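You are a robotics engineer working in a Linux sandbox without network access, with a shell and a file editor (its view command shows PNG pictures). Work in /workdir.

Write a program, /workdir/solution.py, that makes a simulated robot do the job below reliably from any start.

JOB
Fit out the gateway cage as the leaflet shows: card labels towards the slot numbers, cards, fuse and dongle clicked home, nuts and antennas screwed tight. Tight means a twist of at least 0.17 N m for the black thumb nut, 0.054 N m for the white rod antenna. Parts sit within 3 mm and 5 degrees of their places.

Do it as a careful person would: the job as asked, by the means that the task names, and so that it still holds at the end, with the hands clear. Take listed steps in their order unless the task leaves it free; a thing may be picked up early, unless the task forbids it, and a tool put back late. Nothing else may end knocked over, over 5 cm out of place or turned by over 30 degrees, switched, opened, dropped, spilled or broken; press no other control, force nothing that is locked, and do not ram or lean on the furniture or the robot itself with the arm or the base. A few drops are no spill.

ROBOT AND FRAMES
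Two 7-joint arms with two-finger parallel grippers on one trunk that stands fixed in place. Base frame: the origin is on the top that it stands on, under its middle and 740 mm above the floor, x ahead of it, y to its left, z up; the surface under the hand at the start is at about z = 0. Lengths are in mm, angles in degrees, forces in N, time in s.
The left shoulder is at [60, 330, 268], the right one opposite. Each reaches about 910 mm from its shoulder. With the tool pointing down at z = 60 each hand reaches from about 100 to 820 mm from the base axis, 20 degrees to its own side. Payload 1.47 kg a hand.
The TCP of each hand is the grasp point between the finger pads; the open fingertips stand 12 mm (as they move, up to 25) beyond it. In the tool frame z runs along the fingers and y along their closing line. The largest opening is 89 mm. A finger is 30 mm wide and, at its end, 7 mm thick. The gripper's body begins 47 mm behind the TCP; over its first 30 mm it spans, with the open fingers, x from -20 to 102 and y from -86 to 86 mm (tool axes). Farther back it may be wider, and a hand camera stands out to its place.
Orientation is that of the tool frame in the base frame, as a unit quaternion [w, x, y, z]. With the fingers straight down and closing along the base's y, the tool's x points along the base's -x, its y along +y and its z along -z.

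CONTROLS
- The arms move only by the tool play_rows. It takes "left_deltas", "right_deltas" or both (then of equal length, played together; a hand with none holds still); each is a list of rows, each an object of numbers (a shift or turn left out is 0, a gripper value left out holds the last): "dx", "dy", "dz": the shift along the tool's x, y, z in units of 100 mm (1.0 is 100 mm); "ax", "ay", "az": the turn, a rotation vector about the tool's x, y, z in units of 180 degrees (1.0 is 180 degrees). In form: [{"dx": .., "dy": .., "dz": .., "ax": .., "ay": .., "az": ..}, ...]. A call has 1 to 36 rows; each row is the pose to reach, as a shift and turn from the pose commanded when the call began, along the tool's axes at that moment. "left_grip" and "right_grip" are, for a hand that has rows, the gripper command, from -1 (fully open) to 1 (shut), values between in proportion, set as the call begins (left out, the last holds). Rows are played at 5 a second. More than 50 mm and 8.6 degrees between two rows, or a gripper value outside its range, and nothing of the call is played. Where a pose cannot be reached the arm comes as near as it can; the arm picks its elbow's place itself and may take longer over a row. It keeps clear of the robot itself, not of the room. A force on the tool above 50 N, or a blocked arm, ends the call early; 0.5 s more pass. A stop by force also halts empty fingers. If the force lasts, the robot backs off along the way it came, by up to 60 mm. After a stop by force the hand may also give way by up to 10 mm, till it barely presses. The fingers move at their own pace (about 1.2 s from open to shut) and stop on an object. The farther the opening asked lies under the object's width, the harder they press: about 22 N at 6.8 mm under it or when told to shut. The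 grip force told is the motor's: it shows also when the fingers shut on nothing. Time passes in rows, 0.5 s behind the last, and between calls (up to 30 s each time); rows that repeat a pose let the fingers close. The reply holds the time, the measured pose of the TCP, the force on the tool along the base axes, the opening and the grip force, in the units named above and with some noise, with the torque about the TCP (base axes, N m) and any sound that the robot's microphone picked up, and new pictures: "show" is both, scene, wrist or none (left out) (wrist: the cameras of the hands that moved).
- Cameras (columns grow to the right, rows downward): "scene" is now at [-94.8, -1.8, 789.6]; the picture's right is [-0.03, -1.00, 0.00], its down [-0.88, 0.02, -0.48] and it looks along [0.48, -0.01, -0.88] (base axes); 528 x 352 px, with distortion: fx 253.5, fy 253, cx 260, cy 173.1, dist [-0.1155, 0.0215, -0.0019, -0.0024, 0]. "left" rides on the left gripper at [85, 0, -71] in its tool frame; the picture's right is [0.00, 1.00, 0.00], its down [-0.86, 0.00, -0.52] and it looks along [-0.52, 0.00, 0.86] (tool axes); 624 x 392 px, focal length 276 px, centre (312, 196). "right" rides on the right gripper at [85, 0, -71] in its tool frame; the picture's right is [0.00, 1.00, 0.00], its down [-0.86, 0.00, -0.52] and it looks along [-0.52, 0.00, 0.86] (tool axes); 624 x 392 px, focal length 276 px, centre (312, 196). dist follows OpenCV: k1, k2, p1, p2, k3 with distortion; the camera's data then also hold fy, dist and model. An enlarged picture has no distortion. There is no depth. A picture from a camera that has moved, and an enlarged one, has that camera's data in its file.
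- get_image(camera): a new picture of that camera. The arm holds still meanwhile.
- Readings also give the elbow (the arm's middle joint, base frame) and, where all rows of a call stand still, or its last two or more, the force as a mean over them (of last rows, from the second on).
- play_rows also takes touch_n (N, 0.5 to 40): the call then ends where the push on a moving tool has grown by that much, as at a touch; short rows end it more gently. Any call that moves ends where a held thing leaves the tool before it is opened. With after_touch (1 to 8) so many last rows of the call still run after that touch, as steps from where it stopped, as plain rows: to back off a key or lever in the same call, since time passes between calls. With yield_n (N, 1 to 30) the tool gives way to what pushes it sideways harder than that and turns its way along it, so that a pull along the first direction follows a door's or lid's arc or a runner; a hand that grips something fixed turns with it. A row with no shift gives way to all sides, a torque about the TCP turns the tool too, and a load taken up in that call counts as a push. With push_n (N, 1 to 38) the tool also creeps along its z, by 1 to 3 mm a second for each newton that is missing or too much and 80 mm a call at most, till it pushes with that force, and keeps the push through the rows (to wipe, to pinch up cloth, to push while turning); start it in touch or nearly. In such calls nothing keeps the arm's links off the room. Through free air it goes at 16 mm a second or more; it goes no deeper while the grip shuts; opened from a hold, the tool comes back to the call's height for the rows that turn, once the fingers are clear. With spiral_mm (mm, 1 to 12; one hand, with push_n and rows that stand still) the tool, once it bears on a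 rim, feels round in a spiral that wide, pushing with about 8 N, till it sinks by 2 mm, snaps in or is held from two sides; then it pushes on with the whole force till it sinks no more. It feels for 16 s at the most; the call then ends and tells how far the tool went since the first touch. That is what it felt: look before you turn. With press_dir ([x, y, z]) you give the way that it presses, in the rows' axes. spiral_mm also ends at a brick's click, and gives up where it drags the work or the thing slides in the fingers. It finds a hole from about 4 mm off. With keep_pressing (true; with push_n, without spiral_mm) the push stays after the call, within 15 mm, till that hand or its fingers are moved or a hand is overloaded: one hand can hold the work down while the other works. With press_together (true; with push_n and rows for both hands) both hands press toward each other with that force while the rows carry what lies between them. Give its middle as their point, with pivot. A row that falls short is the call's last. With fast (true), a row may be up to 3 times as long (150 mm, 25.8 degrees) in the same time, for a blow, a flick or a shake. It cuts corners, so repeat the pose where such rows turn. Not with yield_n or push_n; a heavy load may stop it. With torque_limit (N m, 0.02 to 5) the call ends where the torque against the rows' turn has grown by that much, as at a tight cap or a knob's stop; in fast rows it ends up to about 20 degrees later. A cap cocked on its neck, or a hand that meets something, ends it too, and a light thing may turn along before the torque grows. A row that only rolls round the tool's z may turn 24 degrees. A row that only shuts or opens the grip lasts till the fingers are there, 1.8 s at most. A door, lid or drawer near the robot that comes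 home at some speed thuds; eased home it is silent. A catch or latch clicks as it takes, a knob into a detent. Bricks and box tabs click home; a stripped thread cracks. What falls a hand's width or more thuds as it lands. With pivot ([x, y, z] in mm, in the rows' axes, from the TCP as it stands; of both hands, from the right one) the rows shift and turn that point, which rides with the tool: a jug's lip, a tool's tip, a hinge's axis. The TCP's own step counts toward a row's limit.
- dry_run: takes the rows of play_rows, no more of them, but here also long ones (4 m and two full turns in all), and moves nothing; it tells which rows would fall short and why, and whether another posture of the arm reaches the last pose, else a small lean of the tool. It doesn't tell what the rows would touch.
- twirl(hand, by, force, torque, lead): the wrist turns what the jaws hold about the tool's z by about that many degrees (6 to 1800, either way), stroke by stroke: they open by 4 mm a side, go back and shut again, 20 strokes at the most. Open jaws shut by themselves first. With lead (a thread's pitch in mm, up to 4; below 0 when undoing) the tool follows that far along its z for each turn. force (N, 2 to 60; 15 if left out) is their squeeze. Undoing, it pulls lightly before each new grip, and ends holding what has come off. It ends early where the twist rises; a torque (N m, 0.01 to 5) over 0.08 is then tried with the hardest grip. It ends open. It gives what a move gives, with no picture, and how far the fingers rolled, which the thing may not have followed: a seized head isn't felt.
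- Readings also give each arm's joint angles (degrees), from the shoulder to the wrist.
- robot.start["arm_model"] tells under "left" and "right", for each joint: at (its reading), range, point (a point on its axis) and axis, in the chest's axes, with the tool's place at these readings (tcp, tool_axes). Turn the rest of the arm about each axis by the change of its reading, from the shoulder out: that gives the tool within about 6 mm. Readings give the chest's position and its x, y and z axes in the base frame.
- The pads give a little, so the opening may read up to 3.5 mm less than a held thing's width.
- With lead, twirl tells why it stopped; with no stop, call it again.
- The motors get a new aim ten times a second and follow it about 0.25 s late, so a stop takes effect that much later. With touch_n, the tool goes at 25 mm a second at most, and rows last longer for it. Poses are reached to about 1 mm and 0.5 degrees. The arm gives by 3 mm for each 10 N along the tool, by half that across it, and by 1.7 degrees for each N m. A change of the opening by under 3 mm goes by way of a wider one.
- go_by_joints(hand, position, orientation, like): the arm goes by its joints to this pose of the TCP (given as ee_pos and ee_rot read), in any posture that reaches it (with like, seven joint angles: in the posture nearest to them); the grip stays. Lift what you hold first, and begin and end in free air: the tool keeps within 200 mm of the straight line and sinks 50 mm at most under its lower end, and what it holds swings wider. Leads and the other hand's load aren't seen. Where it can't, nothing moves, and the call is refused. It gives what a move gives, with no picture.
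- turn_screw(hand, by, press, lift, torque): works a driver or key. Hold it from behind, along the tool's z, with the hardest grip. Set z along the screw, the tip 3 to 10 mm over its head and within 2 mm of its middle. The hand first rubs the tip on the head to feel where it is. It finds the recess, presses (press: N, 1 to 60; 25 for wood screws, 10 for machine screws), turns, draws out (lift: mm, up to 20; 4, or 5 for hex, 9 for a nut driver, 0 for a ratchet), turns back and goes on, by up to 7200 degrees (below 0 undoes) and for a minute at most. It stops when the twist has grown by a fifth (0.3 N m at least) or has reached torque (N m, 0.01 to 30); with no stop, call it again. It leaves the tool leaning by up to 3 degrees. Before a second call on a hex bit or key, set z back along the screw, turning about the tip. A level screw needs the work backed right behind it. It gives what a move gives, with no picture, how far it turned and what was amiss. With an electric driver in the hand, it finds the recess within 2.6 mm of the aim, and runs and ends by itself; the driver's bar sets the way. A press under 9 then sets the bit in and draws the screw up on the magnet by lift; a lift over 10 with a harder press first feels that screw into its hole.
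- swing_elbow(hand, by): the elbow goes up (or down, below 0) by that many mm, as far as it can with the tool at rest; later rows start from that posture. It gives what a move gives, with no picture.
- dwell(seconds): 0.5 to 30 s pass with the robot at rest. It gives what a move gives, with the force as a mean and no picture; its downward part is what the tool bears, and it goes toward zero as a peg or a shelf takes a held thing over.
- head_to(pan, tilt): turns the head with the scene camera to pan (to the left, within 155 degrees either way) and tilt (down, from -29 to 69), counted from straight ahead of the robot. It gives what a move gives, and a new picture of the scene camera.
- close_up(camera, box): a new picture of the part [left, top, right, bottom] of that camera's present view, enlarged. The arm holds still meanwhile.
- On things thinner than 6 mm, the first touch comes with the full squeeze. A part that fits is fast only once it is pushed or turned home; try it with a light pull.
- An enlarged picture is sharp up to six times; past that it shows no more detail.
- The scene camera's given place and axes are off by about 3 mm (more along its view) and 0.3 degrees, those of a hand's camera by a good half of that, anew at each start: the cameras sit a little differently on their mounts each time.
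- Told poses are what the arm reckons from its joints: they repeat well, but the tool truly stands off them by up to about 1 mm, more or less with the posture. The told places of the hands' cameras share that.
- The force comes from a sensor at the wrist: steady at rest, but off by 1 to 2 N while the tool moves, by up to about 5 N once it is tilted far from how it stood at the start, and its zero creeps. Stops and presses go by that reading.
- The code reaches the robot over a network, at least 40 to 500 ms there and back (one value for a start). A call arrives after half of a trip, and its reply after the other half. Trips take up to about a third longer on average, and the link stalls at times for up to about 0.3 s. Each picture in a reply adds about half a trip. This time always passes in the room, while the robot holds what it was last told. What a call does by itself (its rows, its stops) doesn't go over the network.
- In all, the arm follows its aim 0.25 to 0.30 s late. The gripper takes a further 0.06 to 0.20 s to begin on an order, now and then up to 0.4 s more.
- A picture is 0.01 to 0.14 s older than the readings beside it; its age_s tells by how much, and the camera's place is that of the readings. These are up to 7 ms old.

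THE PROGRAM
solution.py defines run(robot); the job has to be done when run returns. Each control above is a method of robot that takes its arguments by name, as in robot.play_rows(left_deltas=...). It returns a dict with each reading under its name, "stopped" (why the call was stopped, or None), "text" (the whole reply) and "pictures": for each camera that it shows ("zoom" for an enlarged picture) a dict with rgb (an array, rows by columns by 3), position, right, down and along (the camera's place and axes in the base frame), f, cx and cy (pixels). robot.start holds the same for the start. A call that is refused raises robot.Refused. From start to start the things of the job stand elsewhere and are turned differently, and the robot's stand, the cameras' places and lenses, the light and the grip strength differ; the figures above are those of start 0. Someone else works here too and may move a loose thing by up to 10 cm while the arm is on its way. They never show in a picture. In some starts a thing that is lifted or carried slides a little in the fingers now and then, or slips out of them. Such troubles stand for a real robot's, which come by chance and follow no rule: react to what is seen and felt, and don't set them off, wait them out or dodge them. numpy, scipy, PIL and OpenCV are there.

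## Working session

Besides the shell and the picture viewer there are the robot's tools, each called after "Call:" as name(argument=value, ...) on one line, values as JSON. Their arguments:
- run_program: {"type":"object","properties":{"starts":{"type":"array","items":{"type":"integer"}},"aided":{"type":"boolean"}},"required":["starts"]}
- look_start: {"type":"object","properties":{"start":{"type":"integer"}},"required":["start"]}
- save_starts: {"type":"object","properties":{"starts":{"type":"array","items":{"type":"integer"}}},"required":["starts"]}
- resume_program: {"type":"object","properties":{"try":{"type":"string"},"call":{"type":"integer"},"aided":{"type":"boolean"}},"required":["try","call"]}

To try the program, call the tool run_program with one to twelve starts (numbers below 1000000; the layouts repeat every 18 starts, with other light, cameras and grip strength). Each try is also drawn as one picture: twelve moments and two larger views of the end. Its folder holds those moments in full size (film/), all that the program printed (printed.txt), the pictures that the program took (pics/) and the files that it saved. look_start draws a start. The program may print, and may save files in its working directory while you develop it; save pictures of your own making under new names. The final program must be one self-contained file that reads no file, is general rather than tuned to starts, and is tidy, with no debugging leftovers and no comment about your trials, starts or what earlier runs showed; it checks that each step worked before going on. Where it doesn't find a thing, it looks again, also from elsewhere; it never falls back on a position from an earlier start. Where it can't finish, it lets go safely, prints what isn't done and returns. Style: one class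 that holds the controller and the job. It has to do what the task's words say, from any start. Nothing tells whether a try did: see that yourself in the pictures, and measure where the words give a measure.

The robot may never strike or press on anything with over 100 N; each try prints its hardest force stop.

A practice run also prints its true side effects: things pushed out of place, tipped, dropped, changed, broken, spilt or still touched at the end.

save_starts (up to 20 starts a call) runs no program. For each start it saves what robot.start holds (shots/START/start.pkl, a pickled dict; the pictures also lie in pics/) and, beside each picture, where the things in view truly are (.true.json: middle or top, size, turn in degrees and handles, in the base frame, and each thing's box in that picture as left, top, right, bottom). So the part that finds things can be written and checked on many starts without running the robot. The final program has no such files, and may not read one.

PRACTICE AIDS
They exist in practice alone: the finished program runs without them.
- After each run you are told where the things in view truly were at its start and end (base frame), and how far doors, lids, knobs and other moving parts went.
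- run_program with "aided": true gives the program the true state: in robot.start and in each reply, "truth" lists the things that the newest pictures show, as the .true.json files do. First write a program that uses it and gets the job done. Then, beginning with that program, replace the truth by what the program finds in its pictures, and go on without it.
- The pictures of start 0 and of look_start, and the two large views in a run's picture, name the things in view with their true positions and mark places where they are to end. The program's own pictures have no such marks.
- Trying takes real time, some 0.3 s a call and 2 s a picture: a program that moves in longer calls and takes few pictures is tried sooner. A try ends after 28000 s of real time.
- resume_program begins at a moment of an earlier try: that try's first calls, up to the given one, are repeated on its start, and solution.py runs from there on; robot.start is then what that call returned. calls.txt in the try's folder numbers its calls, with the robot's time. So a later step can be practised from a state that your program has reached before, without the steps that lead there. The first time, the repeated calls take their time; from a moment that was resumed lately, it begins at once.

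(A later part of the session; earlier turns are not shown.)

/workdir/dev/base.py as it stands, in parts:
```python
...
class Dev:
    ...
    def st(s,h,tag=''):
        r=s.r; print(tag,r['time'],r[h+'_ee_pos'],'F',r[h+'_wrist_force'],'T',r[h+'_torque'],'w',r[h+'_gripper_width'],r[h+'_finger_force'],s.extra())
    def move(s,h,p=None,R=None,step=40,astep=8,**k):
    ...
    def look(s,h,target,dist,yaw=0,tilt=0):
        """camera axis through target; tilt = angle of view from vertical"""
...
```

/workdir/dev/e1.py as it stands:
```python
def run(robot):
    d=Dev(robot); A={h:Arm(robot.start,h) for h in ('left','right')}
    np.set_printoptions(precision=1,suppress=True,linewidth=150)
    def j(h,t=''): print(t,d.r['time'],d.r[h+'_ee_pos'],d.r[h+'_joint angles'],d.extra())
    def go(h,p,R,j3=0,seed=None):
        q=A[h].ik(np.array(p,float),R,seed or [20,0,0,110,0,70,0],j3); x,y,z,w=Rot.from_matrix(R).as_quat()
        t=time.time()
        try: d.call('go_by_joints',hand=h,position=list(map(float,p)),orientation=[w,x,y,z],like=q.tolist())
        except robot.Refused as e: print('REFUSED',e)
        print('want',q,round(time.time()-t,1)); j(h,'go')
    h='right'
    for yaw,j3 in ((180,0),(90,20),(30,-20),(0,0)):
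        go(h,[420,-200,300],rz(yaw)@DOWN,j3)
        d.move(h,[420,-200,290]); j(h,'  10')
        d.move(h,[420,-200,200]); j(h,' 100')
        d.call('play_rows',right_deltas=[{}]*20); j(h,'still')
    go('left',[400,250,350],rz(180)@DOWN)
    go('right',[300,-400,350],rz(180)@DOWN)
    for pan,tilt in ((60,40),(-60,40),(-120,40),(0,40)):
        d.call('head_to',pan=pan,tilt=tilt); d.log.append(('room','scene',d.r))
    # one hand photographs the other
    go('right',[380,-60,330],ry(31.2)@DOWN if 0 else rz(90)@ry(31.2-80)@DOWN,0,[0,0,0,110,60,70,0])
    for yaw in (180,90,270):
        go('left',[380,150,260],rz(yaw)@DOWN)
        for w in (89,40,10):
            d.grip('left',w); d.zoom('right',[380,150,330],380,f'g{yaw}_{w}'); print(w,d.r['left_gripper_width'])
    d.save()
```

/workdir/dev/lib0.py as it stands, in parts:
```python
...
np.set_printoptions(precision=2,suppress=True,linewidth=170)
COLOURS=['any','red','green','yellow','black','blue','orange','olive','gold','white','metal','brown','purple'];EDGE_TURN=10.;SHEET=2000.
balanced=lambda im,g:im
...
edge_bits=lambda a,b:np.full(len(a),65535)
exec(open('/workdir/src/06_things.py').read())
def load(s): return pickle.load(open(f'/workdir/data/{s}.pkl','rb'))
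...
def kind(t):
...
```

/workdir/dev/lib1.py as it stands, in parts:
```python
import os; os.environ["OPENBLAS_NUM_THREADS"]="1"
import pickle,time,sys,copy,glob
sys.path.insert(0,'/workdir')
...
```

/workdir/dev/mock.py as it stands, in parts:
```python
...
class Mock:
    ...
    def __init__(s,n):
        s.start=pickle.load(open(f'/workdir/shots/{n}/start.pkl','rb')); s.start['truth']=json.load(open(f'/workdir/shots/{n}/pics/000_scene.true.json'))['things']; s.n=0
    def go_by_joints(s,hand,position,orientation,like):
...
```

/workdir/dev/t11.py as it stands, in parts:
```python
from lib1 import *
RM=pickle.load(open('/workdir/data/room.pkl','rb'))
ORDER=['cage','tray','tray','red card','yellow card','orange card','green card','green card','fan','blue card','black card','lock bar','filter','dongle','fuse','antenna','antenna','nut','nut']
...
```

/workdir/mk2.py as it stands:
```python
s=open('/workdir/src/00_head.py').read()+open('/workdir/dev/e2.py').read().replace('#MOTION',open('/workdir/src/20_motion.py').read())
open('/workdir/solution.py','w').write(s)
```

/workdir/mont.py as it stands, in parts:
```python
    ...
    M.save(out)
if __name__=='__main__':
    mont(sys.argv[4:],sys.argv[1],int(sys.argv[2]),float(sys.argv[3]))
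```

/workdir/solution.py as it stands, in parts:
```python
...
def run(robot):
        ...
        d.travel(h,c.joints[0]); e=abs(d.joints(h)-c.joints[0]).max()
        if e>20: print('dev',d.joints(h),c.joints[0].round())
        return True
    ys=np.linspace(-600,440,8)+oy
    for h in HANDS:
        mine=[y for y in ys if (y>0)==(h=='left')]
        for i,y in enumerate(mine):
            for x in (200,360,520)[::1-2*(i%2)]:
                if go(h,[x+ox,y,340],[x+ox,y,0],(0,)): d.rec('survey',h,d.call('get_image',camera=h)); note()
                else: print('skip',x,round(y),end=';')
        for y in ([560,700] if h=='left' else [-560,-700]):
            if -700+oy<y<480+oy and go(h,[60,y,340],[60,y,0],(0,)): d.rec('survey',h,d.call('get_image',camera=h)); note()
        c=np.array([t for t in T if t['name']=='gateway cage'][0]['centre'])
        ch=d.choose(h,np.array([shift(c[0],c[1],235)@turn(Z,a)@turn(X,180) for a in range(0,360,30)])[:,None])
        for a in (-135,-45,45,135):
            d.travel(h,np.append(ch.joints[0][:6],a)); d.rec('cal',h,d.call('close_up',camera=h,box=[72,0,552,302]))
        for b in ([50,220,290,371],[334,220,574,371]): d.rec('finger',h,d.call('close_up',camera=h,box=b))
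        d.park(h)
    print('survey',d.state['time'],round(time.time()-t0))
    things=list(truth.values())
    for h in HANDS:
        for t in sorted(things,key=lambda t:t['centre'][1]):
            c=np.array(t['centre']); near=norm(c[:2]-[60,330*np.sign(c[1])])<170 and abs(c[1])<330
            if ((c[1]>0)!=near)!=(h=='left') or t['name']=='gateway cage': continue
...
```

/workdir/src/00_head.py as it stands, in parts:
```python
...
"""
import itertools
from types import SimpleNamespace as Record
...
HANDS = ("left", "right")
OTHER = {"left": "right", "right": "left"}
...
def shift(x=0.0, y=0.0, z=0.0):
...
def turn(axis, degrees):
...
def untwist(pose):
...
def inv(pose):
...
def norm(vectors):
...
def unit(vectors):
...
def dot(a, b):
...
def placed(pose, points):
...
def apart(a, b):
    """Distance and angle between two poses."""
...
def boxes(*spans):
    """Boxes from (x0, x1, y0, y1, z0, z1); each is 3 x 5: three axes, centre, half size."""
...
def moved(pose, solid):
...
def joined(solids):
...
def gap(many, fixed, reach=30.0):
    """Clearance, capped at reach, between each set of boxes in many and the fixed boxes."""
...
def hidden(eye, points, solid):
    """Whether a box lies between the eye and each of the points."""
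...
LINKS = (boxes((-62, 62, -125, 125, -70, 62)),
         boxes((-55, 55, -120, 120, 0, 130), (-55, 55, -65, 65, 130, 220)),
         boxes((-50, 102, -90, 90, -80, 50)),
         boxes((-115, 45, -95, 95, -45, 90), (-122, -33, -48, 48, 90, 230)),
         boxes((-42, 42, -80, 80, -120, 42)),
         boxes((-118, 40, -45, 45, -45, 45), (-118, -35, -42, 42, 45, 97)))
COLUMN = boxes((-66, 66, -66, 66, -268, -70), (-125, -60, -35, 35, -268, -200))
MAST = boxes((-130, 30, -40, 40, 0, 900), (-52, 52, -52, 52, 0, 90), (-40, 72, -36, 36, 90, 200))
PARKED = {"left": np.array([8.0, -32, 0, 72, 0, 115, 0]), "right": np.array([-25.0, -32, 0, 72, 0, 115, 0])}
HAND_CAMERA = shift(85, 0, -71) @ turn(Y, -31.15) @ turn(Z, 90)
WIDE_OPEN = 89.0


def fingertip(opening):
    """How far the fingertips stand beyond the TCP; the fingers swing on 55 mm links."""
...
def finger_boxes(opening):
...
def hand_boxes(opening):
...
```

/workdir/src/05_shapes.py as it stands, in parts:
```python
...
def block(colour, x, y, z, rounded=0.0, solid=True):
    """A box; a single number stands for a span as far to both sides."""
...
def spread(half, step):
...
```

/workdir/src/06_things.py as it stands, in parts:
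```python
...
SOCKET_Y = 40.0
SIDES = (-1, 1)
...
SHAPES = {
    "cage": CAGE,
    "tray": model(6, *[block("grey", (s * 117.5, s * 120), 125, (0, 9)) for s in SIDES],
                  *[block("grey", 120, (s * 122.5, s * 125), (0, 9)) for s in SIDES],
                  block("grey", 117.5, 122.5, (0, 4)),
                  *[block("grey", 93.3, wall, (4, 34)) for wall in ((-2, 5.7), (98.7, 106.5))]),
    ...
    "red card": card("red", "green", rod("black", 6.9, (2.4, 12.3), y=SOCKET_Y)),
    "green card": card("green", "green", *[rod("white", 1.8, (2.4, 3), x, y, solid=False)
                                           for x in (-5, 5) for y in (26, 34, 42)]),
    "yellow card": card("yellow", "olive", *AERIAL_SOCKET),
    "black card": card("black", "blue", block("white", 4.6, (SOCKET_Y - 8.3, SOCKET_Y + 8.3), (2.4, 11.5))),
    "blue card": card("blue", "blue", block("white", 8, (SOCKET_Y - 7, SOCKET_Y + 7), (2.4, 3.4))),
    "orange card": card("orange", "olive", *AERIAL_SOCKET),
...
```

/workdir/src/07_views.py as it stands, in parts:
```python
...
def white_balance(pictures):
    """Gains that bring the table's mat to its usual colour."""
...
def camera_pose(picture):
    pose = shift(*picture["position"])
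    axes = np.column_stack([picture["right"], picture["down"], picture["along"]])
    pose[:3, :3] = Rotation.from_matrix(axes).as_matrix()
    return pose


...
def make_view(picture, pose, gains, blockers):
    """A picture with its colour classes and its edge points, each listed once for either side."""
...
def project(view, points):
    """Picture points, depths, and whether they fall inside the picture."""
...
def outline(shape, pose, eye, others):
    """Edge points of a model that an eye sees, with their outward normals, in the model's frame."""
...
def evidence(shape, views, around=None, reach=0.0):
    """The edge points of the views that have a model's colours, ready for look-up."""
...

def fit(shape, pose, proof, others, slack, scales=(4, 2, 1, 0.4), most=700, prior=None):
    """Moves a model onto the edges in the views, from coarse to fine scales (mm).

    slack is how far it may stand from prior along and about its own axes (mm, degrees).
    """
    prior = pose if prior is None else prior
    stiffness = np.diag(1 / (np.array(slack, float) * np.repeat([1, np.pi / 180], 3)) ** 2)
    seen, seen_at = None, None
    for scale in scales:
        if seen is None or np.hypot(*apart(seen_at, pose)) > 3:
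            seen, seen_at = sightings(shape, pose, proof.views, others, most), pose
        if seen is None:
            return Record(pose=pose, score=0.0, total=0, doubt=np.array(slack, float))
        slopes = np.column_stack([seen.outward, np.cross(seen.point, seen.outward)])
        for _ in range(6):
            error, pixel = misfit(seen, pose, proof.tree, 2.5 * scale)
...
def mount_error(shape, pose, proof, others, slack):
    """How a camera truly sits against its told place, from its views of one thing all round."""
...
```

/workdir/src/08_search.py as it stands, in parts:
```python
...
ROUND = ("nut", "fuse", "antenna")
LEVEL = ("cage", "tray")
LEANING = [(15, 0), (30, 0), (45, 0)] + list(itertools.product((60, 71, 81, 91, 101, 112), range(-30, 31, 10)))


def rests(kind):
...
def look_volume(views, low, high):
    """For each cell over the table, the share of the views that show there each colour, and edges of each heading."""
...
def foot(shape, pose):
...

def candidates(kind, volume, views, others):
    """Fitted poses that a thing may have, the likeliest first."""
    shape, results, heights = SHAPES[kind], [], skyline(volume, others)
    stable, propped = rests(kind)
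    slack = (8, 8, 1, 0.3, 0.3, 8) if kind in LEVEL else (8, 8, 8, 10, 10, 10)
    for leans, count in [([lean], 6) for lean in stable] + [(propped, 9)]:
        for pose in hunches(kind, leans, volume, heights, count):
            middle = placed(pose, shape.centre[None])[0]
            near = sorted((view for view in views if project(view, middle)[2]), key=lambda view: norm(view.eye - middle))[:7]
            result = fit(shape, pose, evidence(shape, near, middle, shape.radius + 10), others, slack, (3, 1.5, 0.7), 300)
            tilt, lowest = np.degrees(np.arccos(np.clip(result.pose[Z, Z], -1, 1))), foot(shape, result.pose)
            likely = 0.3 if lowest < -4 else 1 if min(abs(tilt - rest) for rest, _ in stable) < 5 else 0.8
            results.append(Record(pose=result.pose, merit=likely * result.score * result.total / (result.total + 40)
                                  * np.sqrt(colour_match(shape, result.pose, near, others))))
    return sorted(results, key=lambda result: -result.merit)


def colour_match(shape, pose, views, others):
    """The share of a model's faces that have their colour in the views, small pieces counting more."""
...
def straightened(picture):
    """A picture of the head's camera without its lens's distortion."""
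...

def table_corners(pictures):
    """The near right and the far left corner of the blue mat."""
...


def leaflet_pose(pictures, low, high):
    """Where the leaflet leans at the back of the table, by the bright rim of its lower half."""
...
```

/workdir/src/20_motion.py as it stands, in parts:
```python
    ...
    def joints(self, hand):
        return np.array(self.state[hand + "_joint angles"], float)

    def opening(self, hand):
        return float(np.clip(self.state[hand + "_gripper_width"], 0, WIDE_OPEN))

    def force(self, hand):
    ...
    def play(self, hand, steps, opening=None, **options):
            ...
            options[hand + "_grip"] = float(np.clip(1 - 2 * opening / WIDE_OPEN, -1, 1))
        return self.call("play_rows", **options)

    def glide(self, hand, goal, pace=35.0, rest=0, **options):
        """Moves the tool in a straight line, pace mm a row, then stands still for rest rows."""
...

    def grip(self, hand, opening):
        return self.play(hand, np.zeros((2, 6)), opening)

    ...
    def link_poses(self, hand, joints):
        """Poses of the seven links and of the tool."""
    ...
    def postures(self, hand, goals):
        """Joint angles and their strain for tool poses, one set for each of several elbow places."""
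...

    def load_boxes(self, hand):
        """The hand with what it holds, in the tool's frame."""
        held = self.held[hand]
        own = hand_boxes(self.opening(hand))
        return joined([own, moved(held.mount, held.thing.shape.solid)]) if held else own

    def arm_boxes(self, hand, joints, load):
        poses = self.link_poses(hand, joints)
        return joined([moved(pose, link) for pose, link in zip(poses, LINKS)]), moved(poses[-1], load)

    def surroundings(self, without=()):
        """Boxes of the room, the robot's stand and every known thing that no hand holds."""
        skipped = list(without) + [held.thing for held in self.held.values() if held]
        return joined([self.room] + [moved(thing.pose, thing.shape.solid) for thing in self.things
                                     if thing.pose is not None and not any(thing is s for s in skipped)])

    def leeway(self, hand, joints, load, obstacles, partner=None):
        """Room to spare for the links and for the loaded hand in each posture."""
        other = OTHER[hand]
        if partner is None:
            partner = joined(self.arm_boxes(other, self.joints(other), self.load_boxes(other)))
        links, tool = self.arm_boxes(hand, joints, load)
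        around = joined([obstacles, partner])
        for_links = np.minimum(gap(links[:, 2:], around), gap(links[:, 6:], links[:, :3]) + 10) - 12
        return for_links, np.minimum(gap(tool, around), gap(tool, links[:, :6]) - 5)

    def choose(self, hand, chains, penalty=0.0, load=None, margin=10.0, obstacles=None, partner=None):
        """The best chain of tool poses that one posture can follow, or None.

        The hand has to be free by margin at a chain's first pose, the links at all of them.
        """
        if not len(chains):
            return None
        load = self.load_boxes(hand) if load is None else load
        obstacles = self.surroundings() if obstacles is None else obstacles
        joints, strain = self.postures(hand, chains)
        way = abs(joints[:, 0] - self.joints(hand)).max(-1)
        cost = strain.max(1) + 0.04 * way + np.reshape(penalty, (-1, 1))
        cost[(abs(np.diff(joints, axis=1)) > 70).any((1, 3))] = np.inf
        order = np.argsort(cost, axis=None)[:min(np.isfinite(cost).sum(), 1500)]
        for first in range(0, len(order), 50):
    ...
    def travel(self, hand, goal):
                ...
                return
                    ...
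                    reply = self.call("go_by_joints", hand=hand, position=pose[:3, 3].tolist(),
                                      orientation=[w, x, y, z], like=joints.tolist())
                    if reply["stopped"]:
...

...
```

View /workdir/v/a.png

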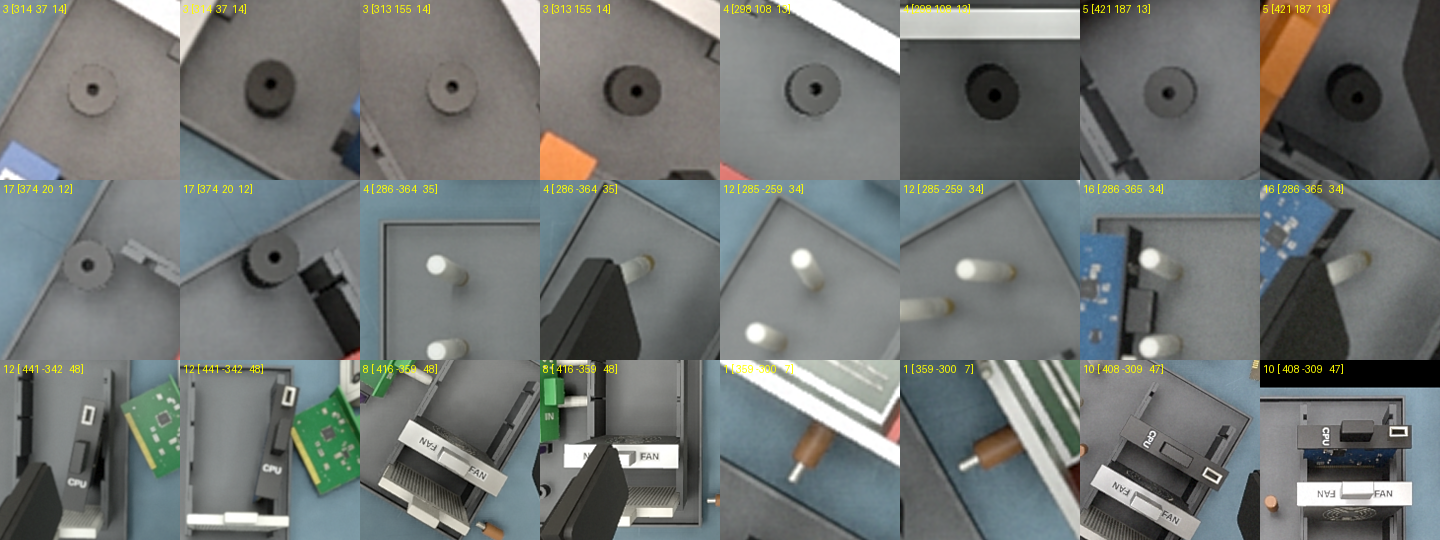

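```bash
cd /workdir/dev && sed -i "s/'brown','purple'\]/'brown','purple','grey']/" lib0.py && python t7.py
```

```text
(no output)
```

View /workdir/v/a.png

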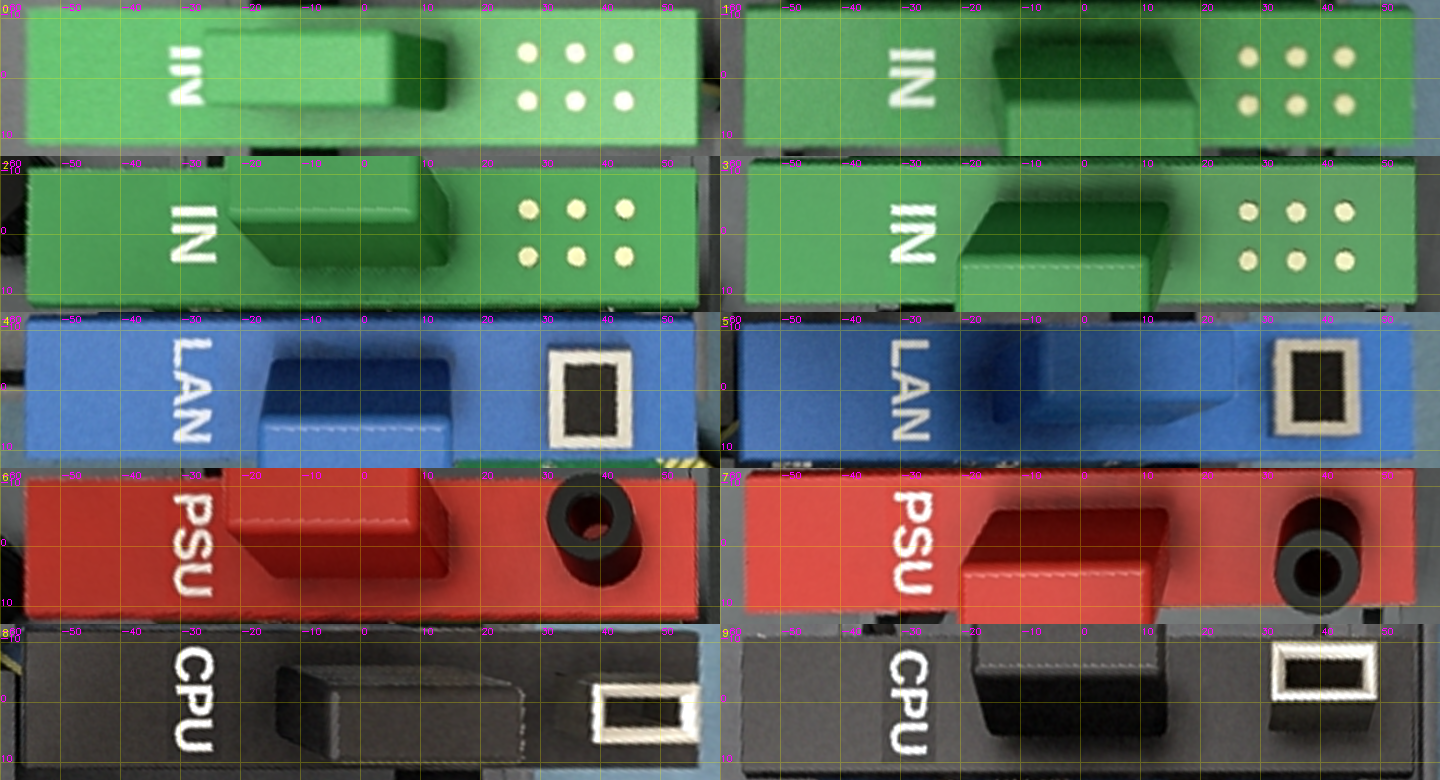

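```bash
cd /workdir && python - <<'E'
def sub(f,a,b):
    s=open(f).read(); assert a in s,a; open(f,'w').write(s.replace(a,b))
sub('src/06_things.py','rod("white", 1.8, (2.4, 3), x, y, solid=False)','rod("white", 1.65, (2.4, 3), x, y, solid=False)')
sub('src/06_things.py','for x in (-5, 5) for y in (26, 34, 42)','for x in (-4, 4) for y in (28, 36, 44)')
sub('src/06_things.py','(SOCKET_Y - 7, SOCKET_Y + 7), (2.4, 3.4)','(32, 46), (2.4, 3.4)')
E
cat > src/09_grasps.py <<'E'


# ---------------------------------------------------------------- ways to hold the things

def handhold(frame, width, half, cost=0.0, least=90.0):
    """Two opposite faces. The fingers close along the frame's y and best come along its z."""
    return Record(frame=frame, width=width, half=half, cost=cost, least=least)


def handholds(kind):
    """A thing's handholds, and the room at its top that a second hand needs."""
    above = turn(X, 180)
    if kind in ROUND:
        middle, width, half = {"nut": (10.5, 23.7, 6.5), "fuse": (23, 14, 11), "antenna": (33, 12.6, 31)}[kind]
        return ([handhold(shift(z=middle) @ turn(Z, yaw) @ above, width, (4, half), least=60) for yaw in range(0, 180, 15)],
                boxes((-20, 20, -20, 20, middle + half - 11, 200)))
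    if kind == "dongle":
        return ([handhold(shift(z=27) @ turn(Z, 90) @ above, 9, (8, 17)), handhold(shift(z=27) @ above, 18, (4, 17), 8)],
                boxes((-20, 20, -20, 20, 31, 200)))
    if kind == "lock bar":
        return ([handhold(shift(x, 0, 4.3) @ above, 14.2, (15, 4.3), 0.4 * abs(x), 150) for x in range(-90, 91, 30)],
                boxes((-20, 20, -20, 20, 0, 200)))
    holds = [handhold(shift(z=11.5) @ above, 30, (4.5 if kind == "filter" else 6, 8.5), least=70)]
    middle, width = (1.2, 2.4) if "card" in kind else (-33, 70.4) if kind == "fan" else (-34.2, 67.5)
    holds += [handhold(shift(0, 42 * end, middle) @ turn(Y, 90) @ turn(Z, 90), width, (14, 11.5), 20 * (end > 0))
              for end in SIDES]
    return holds, boxes((-18, 18, -35, 35, 3, 200))


@functools.cache
def grasp_families(kind):
    """For each handhold, the tool poses in the thing's frame whose pads cover enough of it."""
    holds, top_room = handholds(kind)
    families = []
    for hold in holds:
        if kind in ROUND and families:
            families.append(Record(**{**vars(families[0]), "poses": hold.frame @ inv(holds[0].frame) @ families[0].poses}))
            continue
        extent = max(hold.half)
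        angle, side, depth = (values.ravel() for values in np.meshgrid(
            np.arange(-180, 180, 15), 2.5 * np.arange(-(extent + 12) // 2.5, (extent + 12) / 2.5), np.arange(-extent, 17, 1.5)))
        tips = turn(Y, angle) @ shift(side, 0, depth)
        face = np.array([(x, 0, z) for x in spread(hold.half[0], 1) for z in spread(hold.half[1], 1)])
        local = placed(inv(tips), face)
        area = ((abs(local[..., X]) < 14.5) & (local[..., Z] < -0.5) & (local[..., Z] > -38)).sum(1)
        enough = area >= hold.least
        poses = hold.frame @ tips[enough] @ shift(z=-fingertip(hold.width))
        angle, side, depth, area = angle[enough], side[enough], depth[enough], area[enough]
        own = np.minimum(*[gap(moved(poses, hand_boxes(min(hold.width + spare, WIDE_OPEN))), SHAPES[kind].solid)
                           for spare in (5, 14)])
        free = own > 1.5
        cost = hold.cost + 30 * hold.least / np.minimum(area, 2.2 * hold.least) + 0.2 * abs(side) + 0.05 * depth
        lean = np.where(hold.frame[Z, Z] < -0.9, abs(angle), 180)
        final = np.where(lean > (0 if kind in ("nut", "antenna") else 45), np.inf, 0.02 * lean ** 2)
        final += np.where(lean == 0, (5 if kind in ROUND else 0.5) * abs(side), 0)
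        shared = gap(moved(poses, hand_boxes(min(hold.width + 10, WIDE_OPEN))), top_room, 8)
        families.append(Record(poses=np.vstack([poses[free], poses[free] @ turn(Z, 180)]), width=hold.width,
                               cost=np.tile(cost[free], 2), final=np.tile(final[free], 2), shared=np.tile(shared[free], 2)))
    return families


def like_turns(kind):
    """The turns about its own z that leave a thing the same."""
    return turn(Z, np.arange(0, 360, 15 if kind in ROUND else 360 if "card" in kind else 180))


def lowest_point(solid):
    return (solid[..., Z, 3] - dot(abs(solid[..., Z, :3]), solid[..., 4])).min(-1)


def middle_of(thing):
    return placed(thing.pose, thing.shape.centre[None])[0]
E
sed -i 's/^import itertools/import functools\nimport itertools/' src/00_head.py
cd dev && cat > t14.py <<'E'
from lib1 import *
for k in list(SHAPES)[2:]:
    t0=time.time();F=grasp_families(k)
    print(k,round(time.time()-t0,1),[len(f.cost) for f in F[:3]])
    f=F[len(F)//2 if 'bar' in k else 0]; i=np.argmin(f.cost+f.final); tip=lambda f,i:(f.poses[i]@shift(z=fingertip(f.width)))[:3,3]
    print('   final',tip(f,i),f.poses[i][:3,2],f.cost[i].round(1),end='')
    f=F[1 if k in('fan','filter') or 'card' in k else 0]; c=f.cost+2*(8-f.shared)+100*(abs(f.poses[:,2,2])>.1)+10*abs(f.poses[:,1,2]); i=np.argmin(c); print('   side',tip(f,i),f.poses[i][:3,2],f.cost[i].round(1),f.shared[i].round(1))
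E
python t14.py
```

```text
fan 2.0 [896, 7840, 7840]
   final [ 0.  -0.   6.5] [ 0. -0. -1.] 13.9   side [  7.  -59.5 -33. ] [1. 0. 0.] 17.5 8.0
filter 1.6 [1562, 8094, 8094]
   final [ 0. -0.  2.] [ 0. -0. -1.] 14.2   side [  7.  -59.5 -34.2] [1. 0. 0.] 17.5 8.0
red card 2.3 [816, 272, 0]
   final [ 0.  -0.   6.5] [ 0. -0. -1.] 13.9   side [  3.5 -57.    1.2] [-1. -0. -0.] 31.2 6.0
green card 1.7 [896, 272, 272]
   final [ 0.  -0.   6.5] [ 0. -0. -1.] 13.9   side [  3.5 -57.    1.2] [-1. -0. -0.] 31.2 6.0
yellow card 2.0 [896, 272, 0]
   final [ 0.  -0.   6.5] [ 0. -0. -1.] 13.9   side [  3.5 -57.    1.2] [-1. -0. -0.] 31.2 6.0
black card 1.5 [864, 272, 0]
   final [ 0.  -0.   6.5] [ 0. -0. -1.] 13.9   side [  3.5 -57.    1.2] [-1. -0. -0.] 31.2 6.0
blue card 1.6 [896, 272, 46]
   final [ 0.  -0.   6.5] [ 0. -0. -1.] 13.9   side [  3.5 -57.    1.2] [-1. -0. -0.] 31.2 6.0
orange card 2.0 [896, 272, 0]
   final [ 0.  -0.   6.5] [ 0. -0. -1.] 13.9   side [  3.5 -57.    1.2] [-1. -0. -0.] 31.2 6.0
lock bar 0.9 [3634, 3144, 2830]
   final [ 0.  -0.  -0.2] [ 0. -0. -1.] 18.1   side [-73.5  -0.    4.3] [ 1. -0. -0.] 53.5 8.0
nut 0.1 [5216, 5216, 5216]
   final [ 0.  -0.   3.5] [ 0. -0. -1.] 17.7   side [-5.5 -0.  10.5] [-1. -0. -0.] 17.6 -3.2
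fuse 0.2 [7526, 7526, 7526]
   final [ 0. -0. 16.] [ 0. -0. -1.] 14.0   side [ 5.5 -0.  10.5] [ 1. -0. -0.] 20.1 -3.5
dongle 0.7 [11720, 7962]
   final [-0.   0.  30.5] [ 0. -0. -1.] 13.5   side [0.  8.5 7. ] [ 0.  1. -0.] 19.8 8.0
antenna 1.0 [16138, 16138, 16138]
   final [ 0.  0. 46.] [ 0. -0. -1.] 13.0   side [ 2. -0. 28.] [ 1. -0. -0.] 14.7 8.0
```

```bash
cd /workdir && python - <<'E'
def sub(f,a,b):
    s=open(f).read(); assert a in s,a; open(f,'w').write(s.replace(a,b))
f='src/09_grasps.py'
sub(f,'np.arange(-extent, 17, 1.5)','np.arange(8, -extent, -1.5)')
sub(f,'(-18, 18, -35, 35, 3, 200)','(-18, 18, -33, 33, 3, 200)')
s=open(f).read(); a=s.index('        shared = gap(');b=s.index('    return families')
s=s[:a]+'''        shared = gap(moved(poses, hand_boxes(min(hold.width + 10, WIDE_OPEN))), top_room, 3)
        shared = np.where(shared > 0.5, 3 * (3 - shared), 80)
        order = np.flatnonzero(free)[np.argsort((cost + np.minimum(final, 50 + shared))[free])]
        groups = np.column_stack([angle, np.round(side / 7.5), depth // np.where(angle == 0, 1.5, 3), shared < 80])
        kept = order[np.unique(groups[order], axis=0, return_index=True)[1]]
        families.append(Record(poses=np.vstack([poses[kept], poses[kept] @ turn(Z, 180)]), width=hold.width,
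                               cost=np.tile(cost[kept], 2), final=np.tile(final[kept], 2), shared=np.tile(shared[kept], 2)))
'''+s[b:]
s=s.replace('''    """For each handhold, the tool poses in the thing's frame whose pads cover enough of it."""''','''    """For each handhold, the tool poses in the thing's frame whose pads cover enough of it.

    Each has a cost, a further cost as the final grasp, and one as a grasp to hand the thing over from.
    """''')
open(f,'w').write(s)
f='src/20_motion.py'
s=open(f).read(); a=s.index('    def load_boxes')
s=s[:a]+'''    def load_boxes(self, hand):
        """The hand with what it holds, in the tool's frame."""
        held = self.held[hand]
        own = hand_boxes(self.opening(hand))
        return joined([own, moved(held.mount, held.thing.shape.solid)]) if held else own

    def arm_boxes(self, hand, joints=None, load=None):
        """Boxes of the links and of the loaded hand, as they stand now unless told otherwise."""
        poses = self.link_poses(hand, self.joints(hand) if joints is None else joints)
        return (joined([moved(pose, link) for pose, link in zip(poses, LINKS)]),
                moved(poses[-1], self.load_boxes(hand) if load is None else load))

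    def surroundings(self, *without, part="solid"):
        """Boxes of the room, the robot's stand and every known thing that no hand holds."""
        skipped = list(without) + [held.thing for held in self.held.values() if held]
        return joined([self.room] + [moved(thing.pose, getattr(thing.shape, part)) for thing in self.things
                                     if thing.pose is not None and not any(thing is s for s in skipped)])

    def leeway(self, hand, joints, load, obstacles):
        """Room to spare for the links and for the loaded hand in each posture."""
        links, tool = self.arm_boxes(hand, joints, load)
        for_links = np.minimum(gap(links[:, 2:], obstacles), gap(links[:, 6:], links[:, :3]) + 10) - 12
        return for_links, np.minimum(gap(tool, obstacles), gap(tool, links[:, :6]) - 5)

    def airspace(self, hand, other_joints=None):
        """What an arm keeps clear of on its way: the room, the other arm and all that may stand on the table."""
        return joined([self.surroundings(), CLUTTER, *self.arm_boxes(OTHER[hand], other_joints)])

    def options(self, hand, chains, penalty=0.0, load=None, obstacles=None, most=1500):
        """Yields, best first, the chains of tool poses that the arm can follow in one posture.

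        The hand has to be in free air at a chain's first pose, the links at all of them.
        Unless obstacles are given, the other arm is taken to be parked.
        """
        load = self.load_boxes(hand) if load is None else load
        obstacles = self.airspace(hand, PARKED[OTHER[hand]]) if obstacles is None else obstacles
        joints, strain = self.postures(hand, chains)
        way = abs(joints[:, 0] - self.joints(hand)).max(-1)
        cost = strain.max(1) + 0.04 * way + np.reshape(penalty, (-1, 1))
        cost[(abs(np.diff(joints, axis=1)) > 70).any((1, 3))] = np.inf
        order = np.argsort(cost, axis=None)[:min(np.isfinite(cost).sum(), most)]
        for first in range(0, len(order), 30):
            chain, branch = np.unravel_index(order[first:first + 30], cost.shape)
            tried = joints[chain, :, branch]
            for_links, for_hand = (room.reshape(tried.shape[:2]) for room in
                                   self.leeway(hand, tried.reshape(-1, 7), load, obstacles))
            for k in np.flatnonzero((for_links.min(1) > 0) & (for_hand[:, 0] > 8)):
                yield Record(hand=hand, index=chain[k], poses=chains[chain[k]], joints=tried[k],
                             cost=cost[chain[k], branch[k]])

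    def route(self, hand, goal):
        """Postures on a free way to the goal posture, each reached by plain joint motion, or None."""
        start, load, obstacles = self.joints(hand), self.load_boxes(hand), self.airspace(hand)
        ends = np.array([start, goal])
        ends_links, ends_hand = self.leeway(hand, ends, load, obstacles)

        def free(a, b):
            joints = np.linspace(a, b, int(abs(a - b).max() / 3) + 3)
            path = self.link_poses(hand, joints)[-1][:, :3, 3]
            if (norm(path - np.linspace(path[0], path[-1], len(path))).max() > 180
                    or path[:, Z].min() < min(path[0, Z], path[-1, Z]) - 40):
                return False
            for_links, for_hand = self.leeway(hand, joints, load, obstacles)
            from_ends = abs(joints[:, None] - ends).max(-1)
            return ((for_links > np.minimum((ends_links - 4 + 0.1 * from_ends).min(1), 0)).all()
                    and (for_hand > np.minimum((np.minimum(ends_hand - 3, 6) + 0.3 * from_ends).min(1), 20)).all())

        if free(start, goal):
            return [goal]
        lifted, strain = self.postures(hand, shift(z=np.array([50, 110, 180]))[:, None] @ self.link_poses(hand, ends)[-1])
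        nearest = np.argmin(abs(lifted - ends[:, None]).sum(-1) + strain, -1)
        lifted = np.take_along_axis(lifted, nearest[..., None, None], 2).reshape(-1, 7)
        line = np.linspace(start, goal, 5)
        raised = np.vstack([line + share * (PARKED[hand] - line) * [0, 1, 1, 1, 1, 1, 0] for share in (0.15, 0.35, 0.7)])
        blends = self.random.dirichlet([1, 1, 0.8], 40) @ np.array([start, goal, PARKED[hand]])
        blends[10:] += self.random.normal(0, 15, (30, 7))
        limits = self.arms[hand].limits + [6, -6]
        nodes = np.vstack([ends, np.clip(np.vstack([lifted, raised, PARKED[hand], blends]), *limits.T)])
        usable = np.minimum(*self.leeway(hand, nodes, load, obstacles)) > 2
        nodes = nodes[usable | (np.arange(len(nodes)) < 2)]
        lengths, checked = norm(nodes[:, None] - nodes) + 40, set()
        for _ in range(500):
            before = dijkstra(lengths, indices=0, return_predecessors=True)[1]
            if before[1] < 0:
                break
            path = [1]
            while path[0]:
                path.insert(0, before[path[0]])
            for leg in zip(path, path[1:]):
                if leg not in checked and not free(*nodes[list(leg)]):
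                    lengths[leg] = lengths[leg[::-1]] = np.inf
                    break
                checked.add(leg)
            else:
                return list(nodes[path[1:]])
        return None

    def travel(self, hand, goal, tries=3):
        """Brings the arm into a posture through free air; tells whether there was a way."""
        route = self.route(hand, goal)
        try:
            for joints in route or []:
                pose = self.link_poses(hand, joints)[-1]
                x, y, z, w = Rotation.from_matrix(pose[:3, :3]).as_quat().tolist()
                self.insist(self.call("go_by_joints", hand=hand, position=pose[:3, 3].tolist(),
                                      orientation=[w, x, y, z], like=joints.tolist()))
        except self.robot.Refused:
            between = self.random.dirichlet([4, 2, 1]) @ np.array([self.joints(hand), goal, PARKED[hand]])
            if tries and min(self.leeway(hand, between[None], self.load_boxes(hand), self.airspace(hand))) > 10:
                self.travel(hand, between, 0)
            return tries > 0 and self.travel(hand, goal, tries - 1)
        return route is not None

    def take_up(self, options):
        """Travels to the start of the best of the options that there is a way to, and gives it, or None."""
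        for option in itertools.islice(options, 0, 40, 8):
            if self.travel(option.hand, option.joints[0]):
                return option
        return None

    def park(self, hand):
        if abs(self.joints(hand) - PARKED[hand])[:6].max() > 8:
            self.rise(hand)
            if not self.travel(hand, np.append(PARKED[hand][:6], np.clip(self.joints(hand)[6], -60, 60))):
                raise RuntimeError(f"the {hand} arm can't get out of the way")

    def rise(self, hand):
        """Lifts the hand and its load straight up, over all that stands on the table."""
        missing = CRUISE - lowest_point(moved(self.tool(hand), self.load_boxes(hand)))
        if missing > 12:
            self.insist(self.glide(hand, shift(z=missing) @ self.tool(hand), pace=15))
'''
s=s.replace('''    def grip(self''','''    def insist(self, reply):
        if reply["stopped"]:
            raise RuntimeError(f"a move was stopped: {reply['stopped']}")

    def grip(self''')
open(f,'w').write(s)
sub('src/00_head.py','WIDE_OPEN = 89.0\n','WIDE_OPEN = 89.0\nCLUTTER = boxes((-100, 900, -1200, 1200, 0, 105))\nCRUISE = 125.0\n')
E
cat > src/10_class.py <<'E'


# ---------------------------------------------------------------- the job

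PLATE_TOP = 2.4
SURE, FAIR = 0.5, 0.33      # merits of a fit that needs no closer look, and that counts as found


class CageFitter:
    def __init__(self, robot):
        self.robot, self.state, self.random = robot, dict(robot.start), np.random.default_rng(0)
        self.arms, self.held, self.things = {}, dict.fromkeys(HANDS), []
        for hand in HANDS:
            arm = robot.start["arm_model"][hand]
            sign = np.sign(arm["axis"][0][Z])
            self.arms[hand] = Record(shoulder=np.add(arm["point"][0], robot.start["chest position"]),
                                     limits=np.array(arm["range"]), signs=np.array([sign, 1] * 3 + [sign]),
                                     camera_error=np.eye(4), gains=None)
        self.room = self.table = None
        self.cage = self.add("cage")
        self.trays = [self.add("tray") for _ in range(2)]
        self.steps = self.leaflet_steps()

    def add(self, kind, host=None, seat=None, name=None):
        """Adds a thing to look for; seat is its place in the frame of the thing that takes it."""
        self.things.append(Record(kind=kind, name=name or kind, shape=SHAPES[kind], host=host, seat=seat,
                                  pose=None, fitted=False))
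        return self.things[-1]

    def leaflet_steps(self):
        cage = self.cage
        cooling = [self.add(kind, cage, shift(x, 0, CAGE_TOP)) for kind, x in (("fan", -77), ("filter", -97))]
        cards = {slot: self.add(f"{colour} card", cage, shift(SLOTS[slot - 1], 0, CAGE_TOP), f"{colour} card of slot {slot}")
                 for slot, colour in ((2, "green"), (1, "red"), (4, "black"), (3, "yellow"),
                                      (7, "orange"), (6, "blue"), (5, "green"))}
        return [*cooling, *cards.values(),
                self.add("lock bar", cage, shift(0, STUDS[0][Y], CAGE_TOP + PLATE_TOP)),
                *[self.add("nut", cage, shift(*stud, CAGE_TOP + PLATE_TOP + 8.8), f"nut {n}") for n, stud in enumerate(STUDS, 1)],
                self.add("fuse", cards[1], shift(0, SOCKET_Y, PLATE_TOP)),
                self.add("dongle", cards[4], shift(0, SOCKET_Y, PLATE_TOP)),
                *[self.add("antenna", cards[slot], shift(0, SOCKET_Y, 5.5), f"antenna of slot {slot}") for slot in (3, 7)]]

    def say(self, text):
        print(f"{self.state['time']:6.0f} s  {text}")
E
cat > src/30_looking.py <<'E'

    # ------------------------------------------------------------ looking

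    def size_up_room(self):
        """Finds the table's edges, which have walls and a shelf beside them, and the leaflet."""
        pictures = [straightened(self.call("head_to", pan=pan, tilt=58)["pictures"]["scene"]) for pan in (40, 0, -40)]
        self.table = low, high = table_corners(pictures)
        self.room = joined([boxes((-900, 1200, -1500, 1500, -50, 0), (high[X], 1200, -1500, 1500, 0, 1500),
                                  (-900, 1200, high[Y] - 5, 1500, 0, 1500), (low[X] + 200, 1200, -1500, low[Y] - 35, 0, 1500)),
                            moved(leaflet_pose(pictures, low, high), LEAFLET.solid) + [0, 0, 0, 0, 8], MAST,
                            *[moved(shift(*arm.shoulder), COLUMN) for arm in self.arms.values()]])

    def snap(self, hand, points=None, margin=10.0):
        """A picture from a hand's camera, enlarged round the points if there are any."""
        if points is None:
            picture = self.call("get_image", camera=hand)["pictures"][hand]
        else:
            self.call("dwell", seconds=0.5)
            whole = self.robot.start["pictures"][hand]
            size = np.array(whole["rgb"].shape[1::-1])
            local = placed(inv(self.tool(hand) @ HAND_CAMERA), points)
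            scale = whole["f"] / np.maximum(local[:, Z:], 30)
            uv = [whole["cx"], whole["cy"]] + scale * local[:, :2]
            low, high = np.clip((uv - margin * scale).min(0), 0, size), np.clip((uv + margin * scale).max(0), 0, size)
            half = size / 2 * np.clip(((high - low) / size).max(), 0.2, 0.98)
            middle = np.clip((low + high) / 2, half, size - half)
            box = np.round([middle - half, middle + half]).astype(int).ravel().tolist()
            picture = self.call("close_up", camera=hand, box=box)["pictures"]["zoom"]
        blockers = joined([moved(self.tool(hand), finger_boxes(self.opening(hand)) + [0, 0, 0, 0, 0.7]),
                           *self.arm_boxes(OTHER[hand])])
        return Record(hand=hand, picture=picture, blockers=blockers)

    def view_of(self, shot):
        arm = self.arms[shot.hand]
        if arm.gains is None:
            arm.gains = white_balance([shot.picture, self.robot.start["pictures"][shot.hand]])
        return make_view(shot.picture, camera_pose(shot.picture) @ arm.camera_error, arm.gains, shot.blockers)

    def view_thing(self, hand, thing, margin=10.0):
        return self.view_of(self.snap(hand, placed(thing.pose, thing.shape.edges.point), margin))

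    def aim_camera(self, target, eyes, penalty, worst=150.0):
        """Brings a camera to the best of the eye points, facing the target; gives its hand, or None."""
        cameras = shift(*eyes.T)
        cameras[:, :3, :3] = Rotation.from_rotvec(np.pi * unit(unit(target - eyes) + [1e-6, 0, 1])).as_matrix()
        rolls = np.array([turn(Z, roll) @ turn(X, -pitch) for roll in range(0, 360, 30) for pitch in (3, 14)])
        chains = (cameras[:, None] @ rolls @ inv(HAND_CAMERA)).reshape(-1, 1, 4, 4)
        for hand in HANDS[::1 if target[Y] > 0 else -1]:
            options = self.options(hand, chains, np.repeat(penalty, len(rolls)))
            options = list(itertools.islice(itertools.takewhile(lambda option: option.cost < worst, options), 17))
            if options:
                self.park(OTHER[hand])
                if self.take_up(options):
                    return hand
        return None

    def survey(self, low, high):
        """Pictures from above of a part of the table."""
        xs, ys = (np.linspace(low[k], high[k], int((high[k] - low[k]) / 175) + 2) for k in (X, Y))
        offsets = np.array([(x, y, 340) for x in (-170, -85, 0, 85) for y in (-100, 0, 100)], float)
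        shots = []
        for row, y in enumerate(ys):
            for x in xs[::1 if row % 2 else -1]:
                target = np.array([x, y, 0])
                hand = self.aim_camera(target, target + offsets, 0.25 * norm(offsets[:, :2]), 75)
                if hand:
                    shots.append(self.snap(hand))
        return shots

    def close_views(self, thing, count):
        """Enlarged views of a thing from directions that differ and show much of it."""
        middle, views = middle_of(thing), []
        tilt, heading, distance = (values.ravel() for values in np.meshgrid(
            (10, 24, 36), range(0, 360, 30), np.array([245, 295]) + max(thing.shape.radius - 80, 0)))
        directions = (turn(Z, heading) @ turn(Y, tilt))[:, :3, Z]
        eyes = middle + distance[:, None] * directions
        points = placed(thing.pose, self.random.permutation(thing.shape.edges.point)[:80])
        others = self.surroundings(thing, part="opaque")
        penalty = np.array([70 * hidden(eye, points, others).mean() for eye in eyes]) + 15 * (tilt < 20) + 0.1 * distance - 24
        for _ in range(count):
            hand = self.aim_camera(middle, eyes, penalty)
            if hand:
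                views.append(self.view_thing(hand, thing, 14))
                penalty += 120 * np.maximum(directions @ unit(views[-1].eye - middle) - 0.7, 0)
        return views

    def judge(self, thing, views, slack, scales):
        """Fits a thing to views from where it is thought to be, a card either way round."""
        shape, others = thing.shape, self.surroundings(thing, part="opaque")
        proof = evidence(shape, views, middle_of(thing), shape.radius + 12)
        best = fit(shape, thing.pose, proof, others, slack, scales, 1500)
        if "card" in thing.kind and scales[0] > 2:
            best = max((fit(shape, best.pose @ turn(Z, yaw), proof, others, slack, scales[1:], 6000) for yaw in (0, 180)),
                       key=lambda result: result.score * colour_match(shape, result.pose, views, others) ** 0.5)
        best.merit = best.score * colour_match(shape, best.pose, views, others) ** 0.5 * best.total / (best.total + 10)
        return best

    def inspect(self, thing, count=2):
        """Looks closely where a thing is thought to be; corrects its pose and gives the views, if it is there."""
        views = self.close_views(thing, count)
        result = self.judge(thing, views, loose_slack(thing.kind), (5, 2.5, 1.2, 0.6, 0.3))
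        if result.merit < FAIR:
            return None
        thing.pose = result.pose
        return views

    def pick_out(self, thing, volume, views, tries, sure=SURE):
        """Settles on the likeliest place of a thing in a survey that stands a closer look."""
        thing.pose, refuted = None, []
        for candidate in candidates(thing.kind, volume, views, self.surroundings()):
            thing.pose = candidate.pose
            if candidate.merit > 0.15 and len(refuted) < tries and all(norm(middle_of(thing) - old) > 8 for old in refuted):
                refuted.append(middle_of(thing))
                if candidate.merit > sure or self.inspect(thing):
                    return True
        thing.pose = None
        return False

    def calibrate(self, hand):
        """Finds how a camera sits on its hand, from views of the cage as the wrist rolls."""
        over = shift(*self.cage.pose[:2, 3], 215) @ turn(Z, np.arange(0, 360, 30)) @ turn(X, 180)
        chains = np.vstack([shift(x, 0, z) @ over for x in (0, -40, 40) for z in (0, 40)])[:, None]
        sweep = boxes((-115, 115, -115, 115, -130, -60), (-60, 60, -60, 60, -60, 25))
        self.park(OTHER[hand])
        for option in itertools.islice(self.options(hand, chains, np.repeat([0, 5, 5, 10, 5, 10], 12), sweep), 1):
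            views = [self.view_thing(hand, self.cage) for roll in (-150, -90, -30, 30, 90, 150)
                     if self.travel(hand, np.append(option.joints[0][:6], roll))]
            self.arms[hand].camera_error, self.cage.pose = mount_error(
                CAGE, levelled(self.cage.pose), evidence(CAGE, views), boxes(), (5, 5, 0.5, 0.1, 0.1, 3))

    def take_stock(self):
        """Surveys the table, calibrates the cameras and finds all things that show."""
        low, high = self.table
        shots = self.survey(low + [130, 170], high - [130, 170])
        for hand, arm in self.arms.items():
            arm.gains = white_balance([shot.picture for shot in shots if shot.hand == hand] + [self.robot.start["pictures"][hand]])
        views = [self.view_of(shot) for shot in shots]
        if not self.pick_out(self.cage, look_volume(views, low + 15, high - 15), views, 3, 0.2):
            raise RuntimeError("the cage isn't to be seen")
        for hand in HANDS:
            self.calibrate(hand)
        views = [self.view_of(shot) for shot in shots]
        volume = look_volume(views, low + 15, high - 15)
        for tray in self.trays:
            self.pick_out(tray, volume, views, 1, 0.15)
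        for thing in sorted(self.steps, key=lambda thing: PLAINEST_FIRST.index(thing.kind)):
            self.pick_out(thing, volume, views, 3)

    def locate(self, thing):
        """Close views of a thing: where it was, else around there, else anywhere on the table."""
        views = thing.pose is not None and self.inspect(thing)
        centre = self.table.mean(0) if thing.pose is None else middle_of(thing)[:2]
        for reach in (2000,) if thing.pose is None else (110, 2000):
            if not views:
                low, high = np.clip([centre - reach, centre + reach], *self.table + [[110], [-110]])
                survey = [self.view_of(shot) for shot in self.survey(low, high)]
                volume = look_volume(survey, *np.clip([low - 130, high + 130], *self.table + [[15], [-15]]))
                views = self.pick_out(thing, volume, survey, 4) and self.inspect(thing)
        if not views:
            raise RuntimeError(f"the {thing.name} isn't to be seen")
        return views
E
cat >> src/09_grasps.py <<'E'


def levelled(pose):
    return shift(*pose[:2, 3]) @ turn(Z, np.degrees(np.arctan2(pose[Y, X], pose[X, X])))
E
python - <<'E'
def sub(f,a,b):
    s=open(f).read(); assert a in s,a; open(f,'w').write(s.replace(a,b))
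f='/workdir/src/08_search.py'
sub(f,'    slack = (8, 8, 1, 0.3, 0.3, 8) if kind in LEVEL else (8, 8, 8, 10, 10, 10)\n','    slack = loose_slack(kind)\n')
sub(f,'def candidates','def loose_slack(kind):\n    return (8, 8, 1, 0.3, 0.3, 8) if kind in LEVEL else (8, 8, 8, 10, 10, 10)\n\n\ndef candidates')
sub(f,'LEVEL = ("cage", "tray")\n','''LEVEL = ("cage", "tray")
PLAINEST_FIRST = ("red card", "yellow card", "orange card", "green card", "fan", "blue card", "black card",
                  "lock bar", "filter", "dongle", "fuse", "antenna", "nut")
''')
E
cat > src/40_handling.py <<'E'

    # ------------------------------------------------------------ picking up and handing over

    def seat_of(self, thing):
        return thing.host.pose @ thing.seat

    def fitting_cost(self, hand, thing, grasps, width):
        """How awkward it is to set a thing into its seat with each grasp; infinite where it can't be done."""
        turns = like_turns(thing.kind)[::3 if thing.kind in ROUND else 1]
        tools = (self.seat_of(thing) @ turns[:, None] @ grasps).reshape(-1, 4, 4)
        room = gap(moved(tools, hand_boxes(width + 6)), self.surroundings(thing), 4)
        strain = self.postures(hand, np.array([tools, shift(z=110) @ tools]))[1].max(0).min(-1)
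        return np.where(room > 0.8, strain + 4 * (4 - room), np.inf).reshape(len(turns), -1).min(0)

    def free_grasps(self, thing):
        """The grasps from above that have room where a thing lies, with the cost of how tight it is."""
        others, rows = self.surroundings(thing), []
        for family in grasp_families(thing.kind):
            tools = thing.pose @ family.poses
            slant = np.degrees(np.arccos(np.clip(-tools[:, Z, Z], -1, 1)))
            cost = family.cost + 0.008 * slant ** 2
            index = np.flatnonzero(slant < 62)
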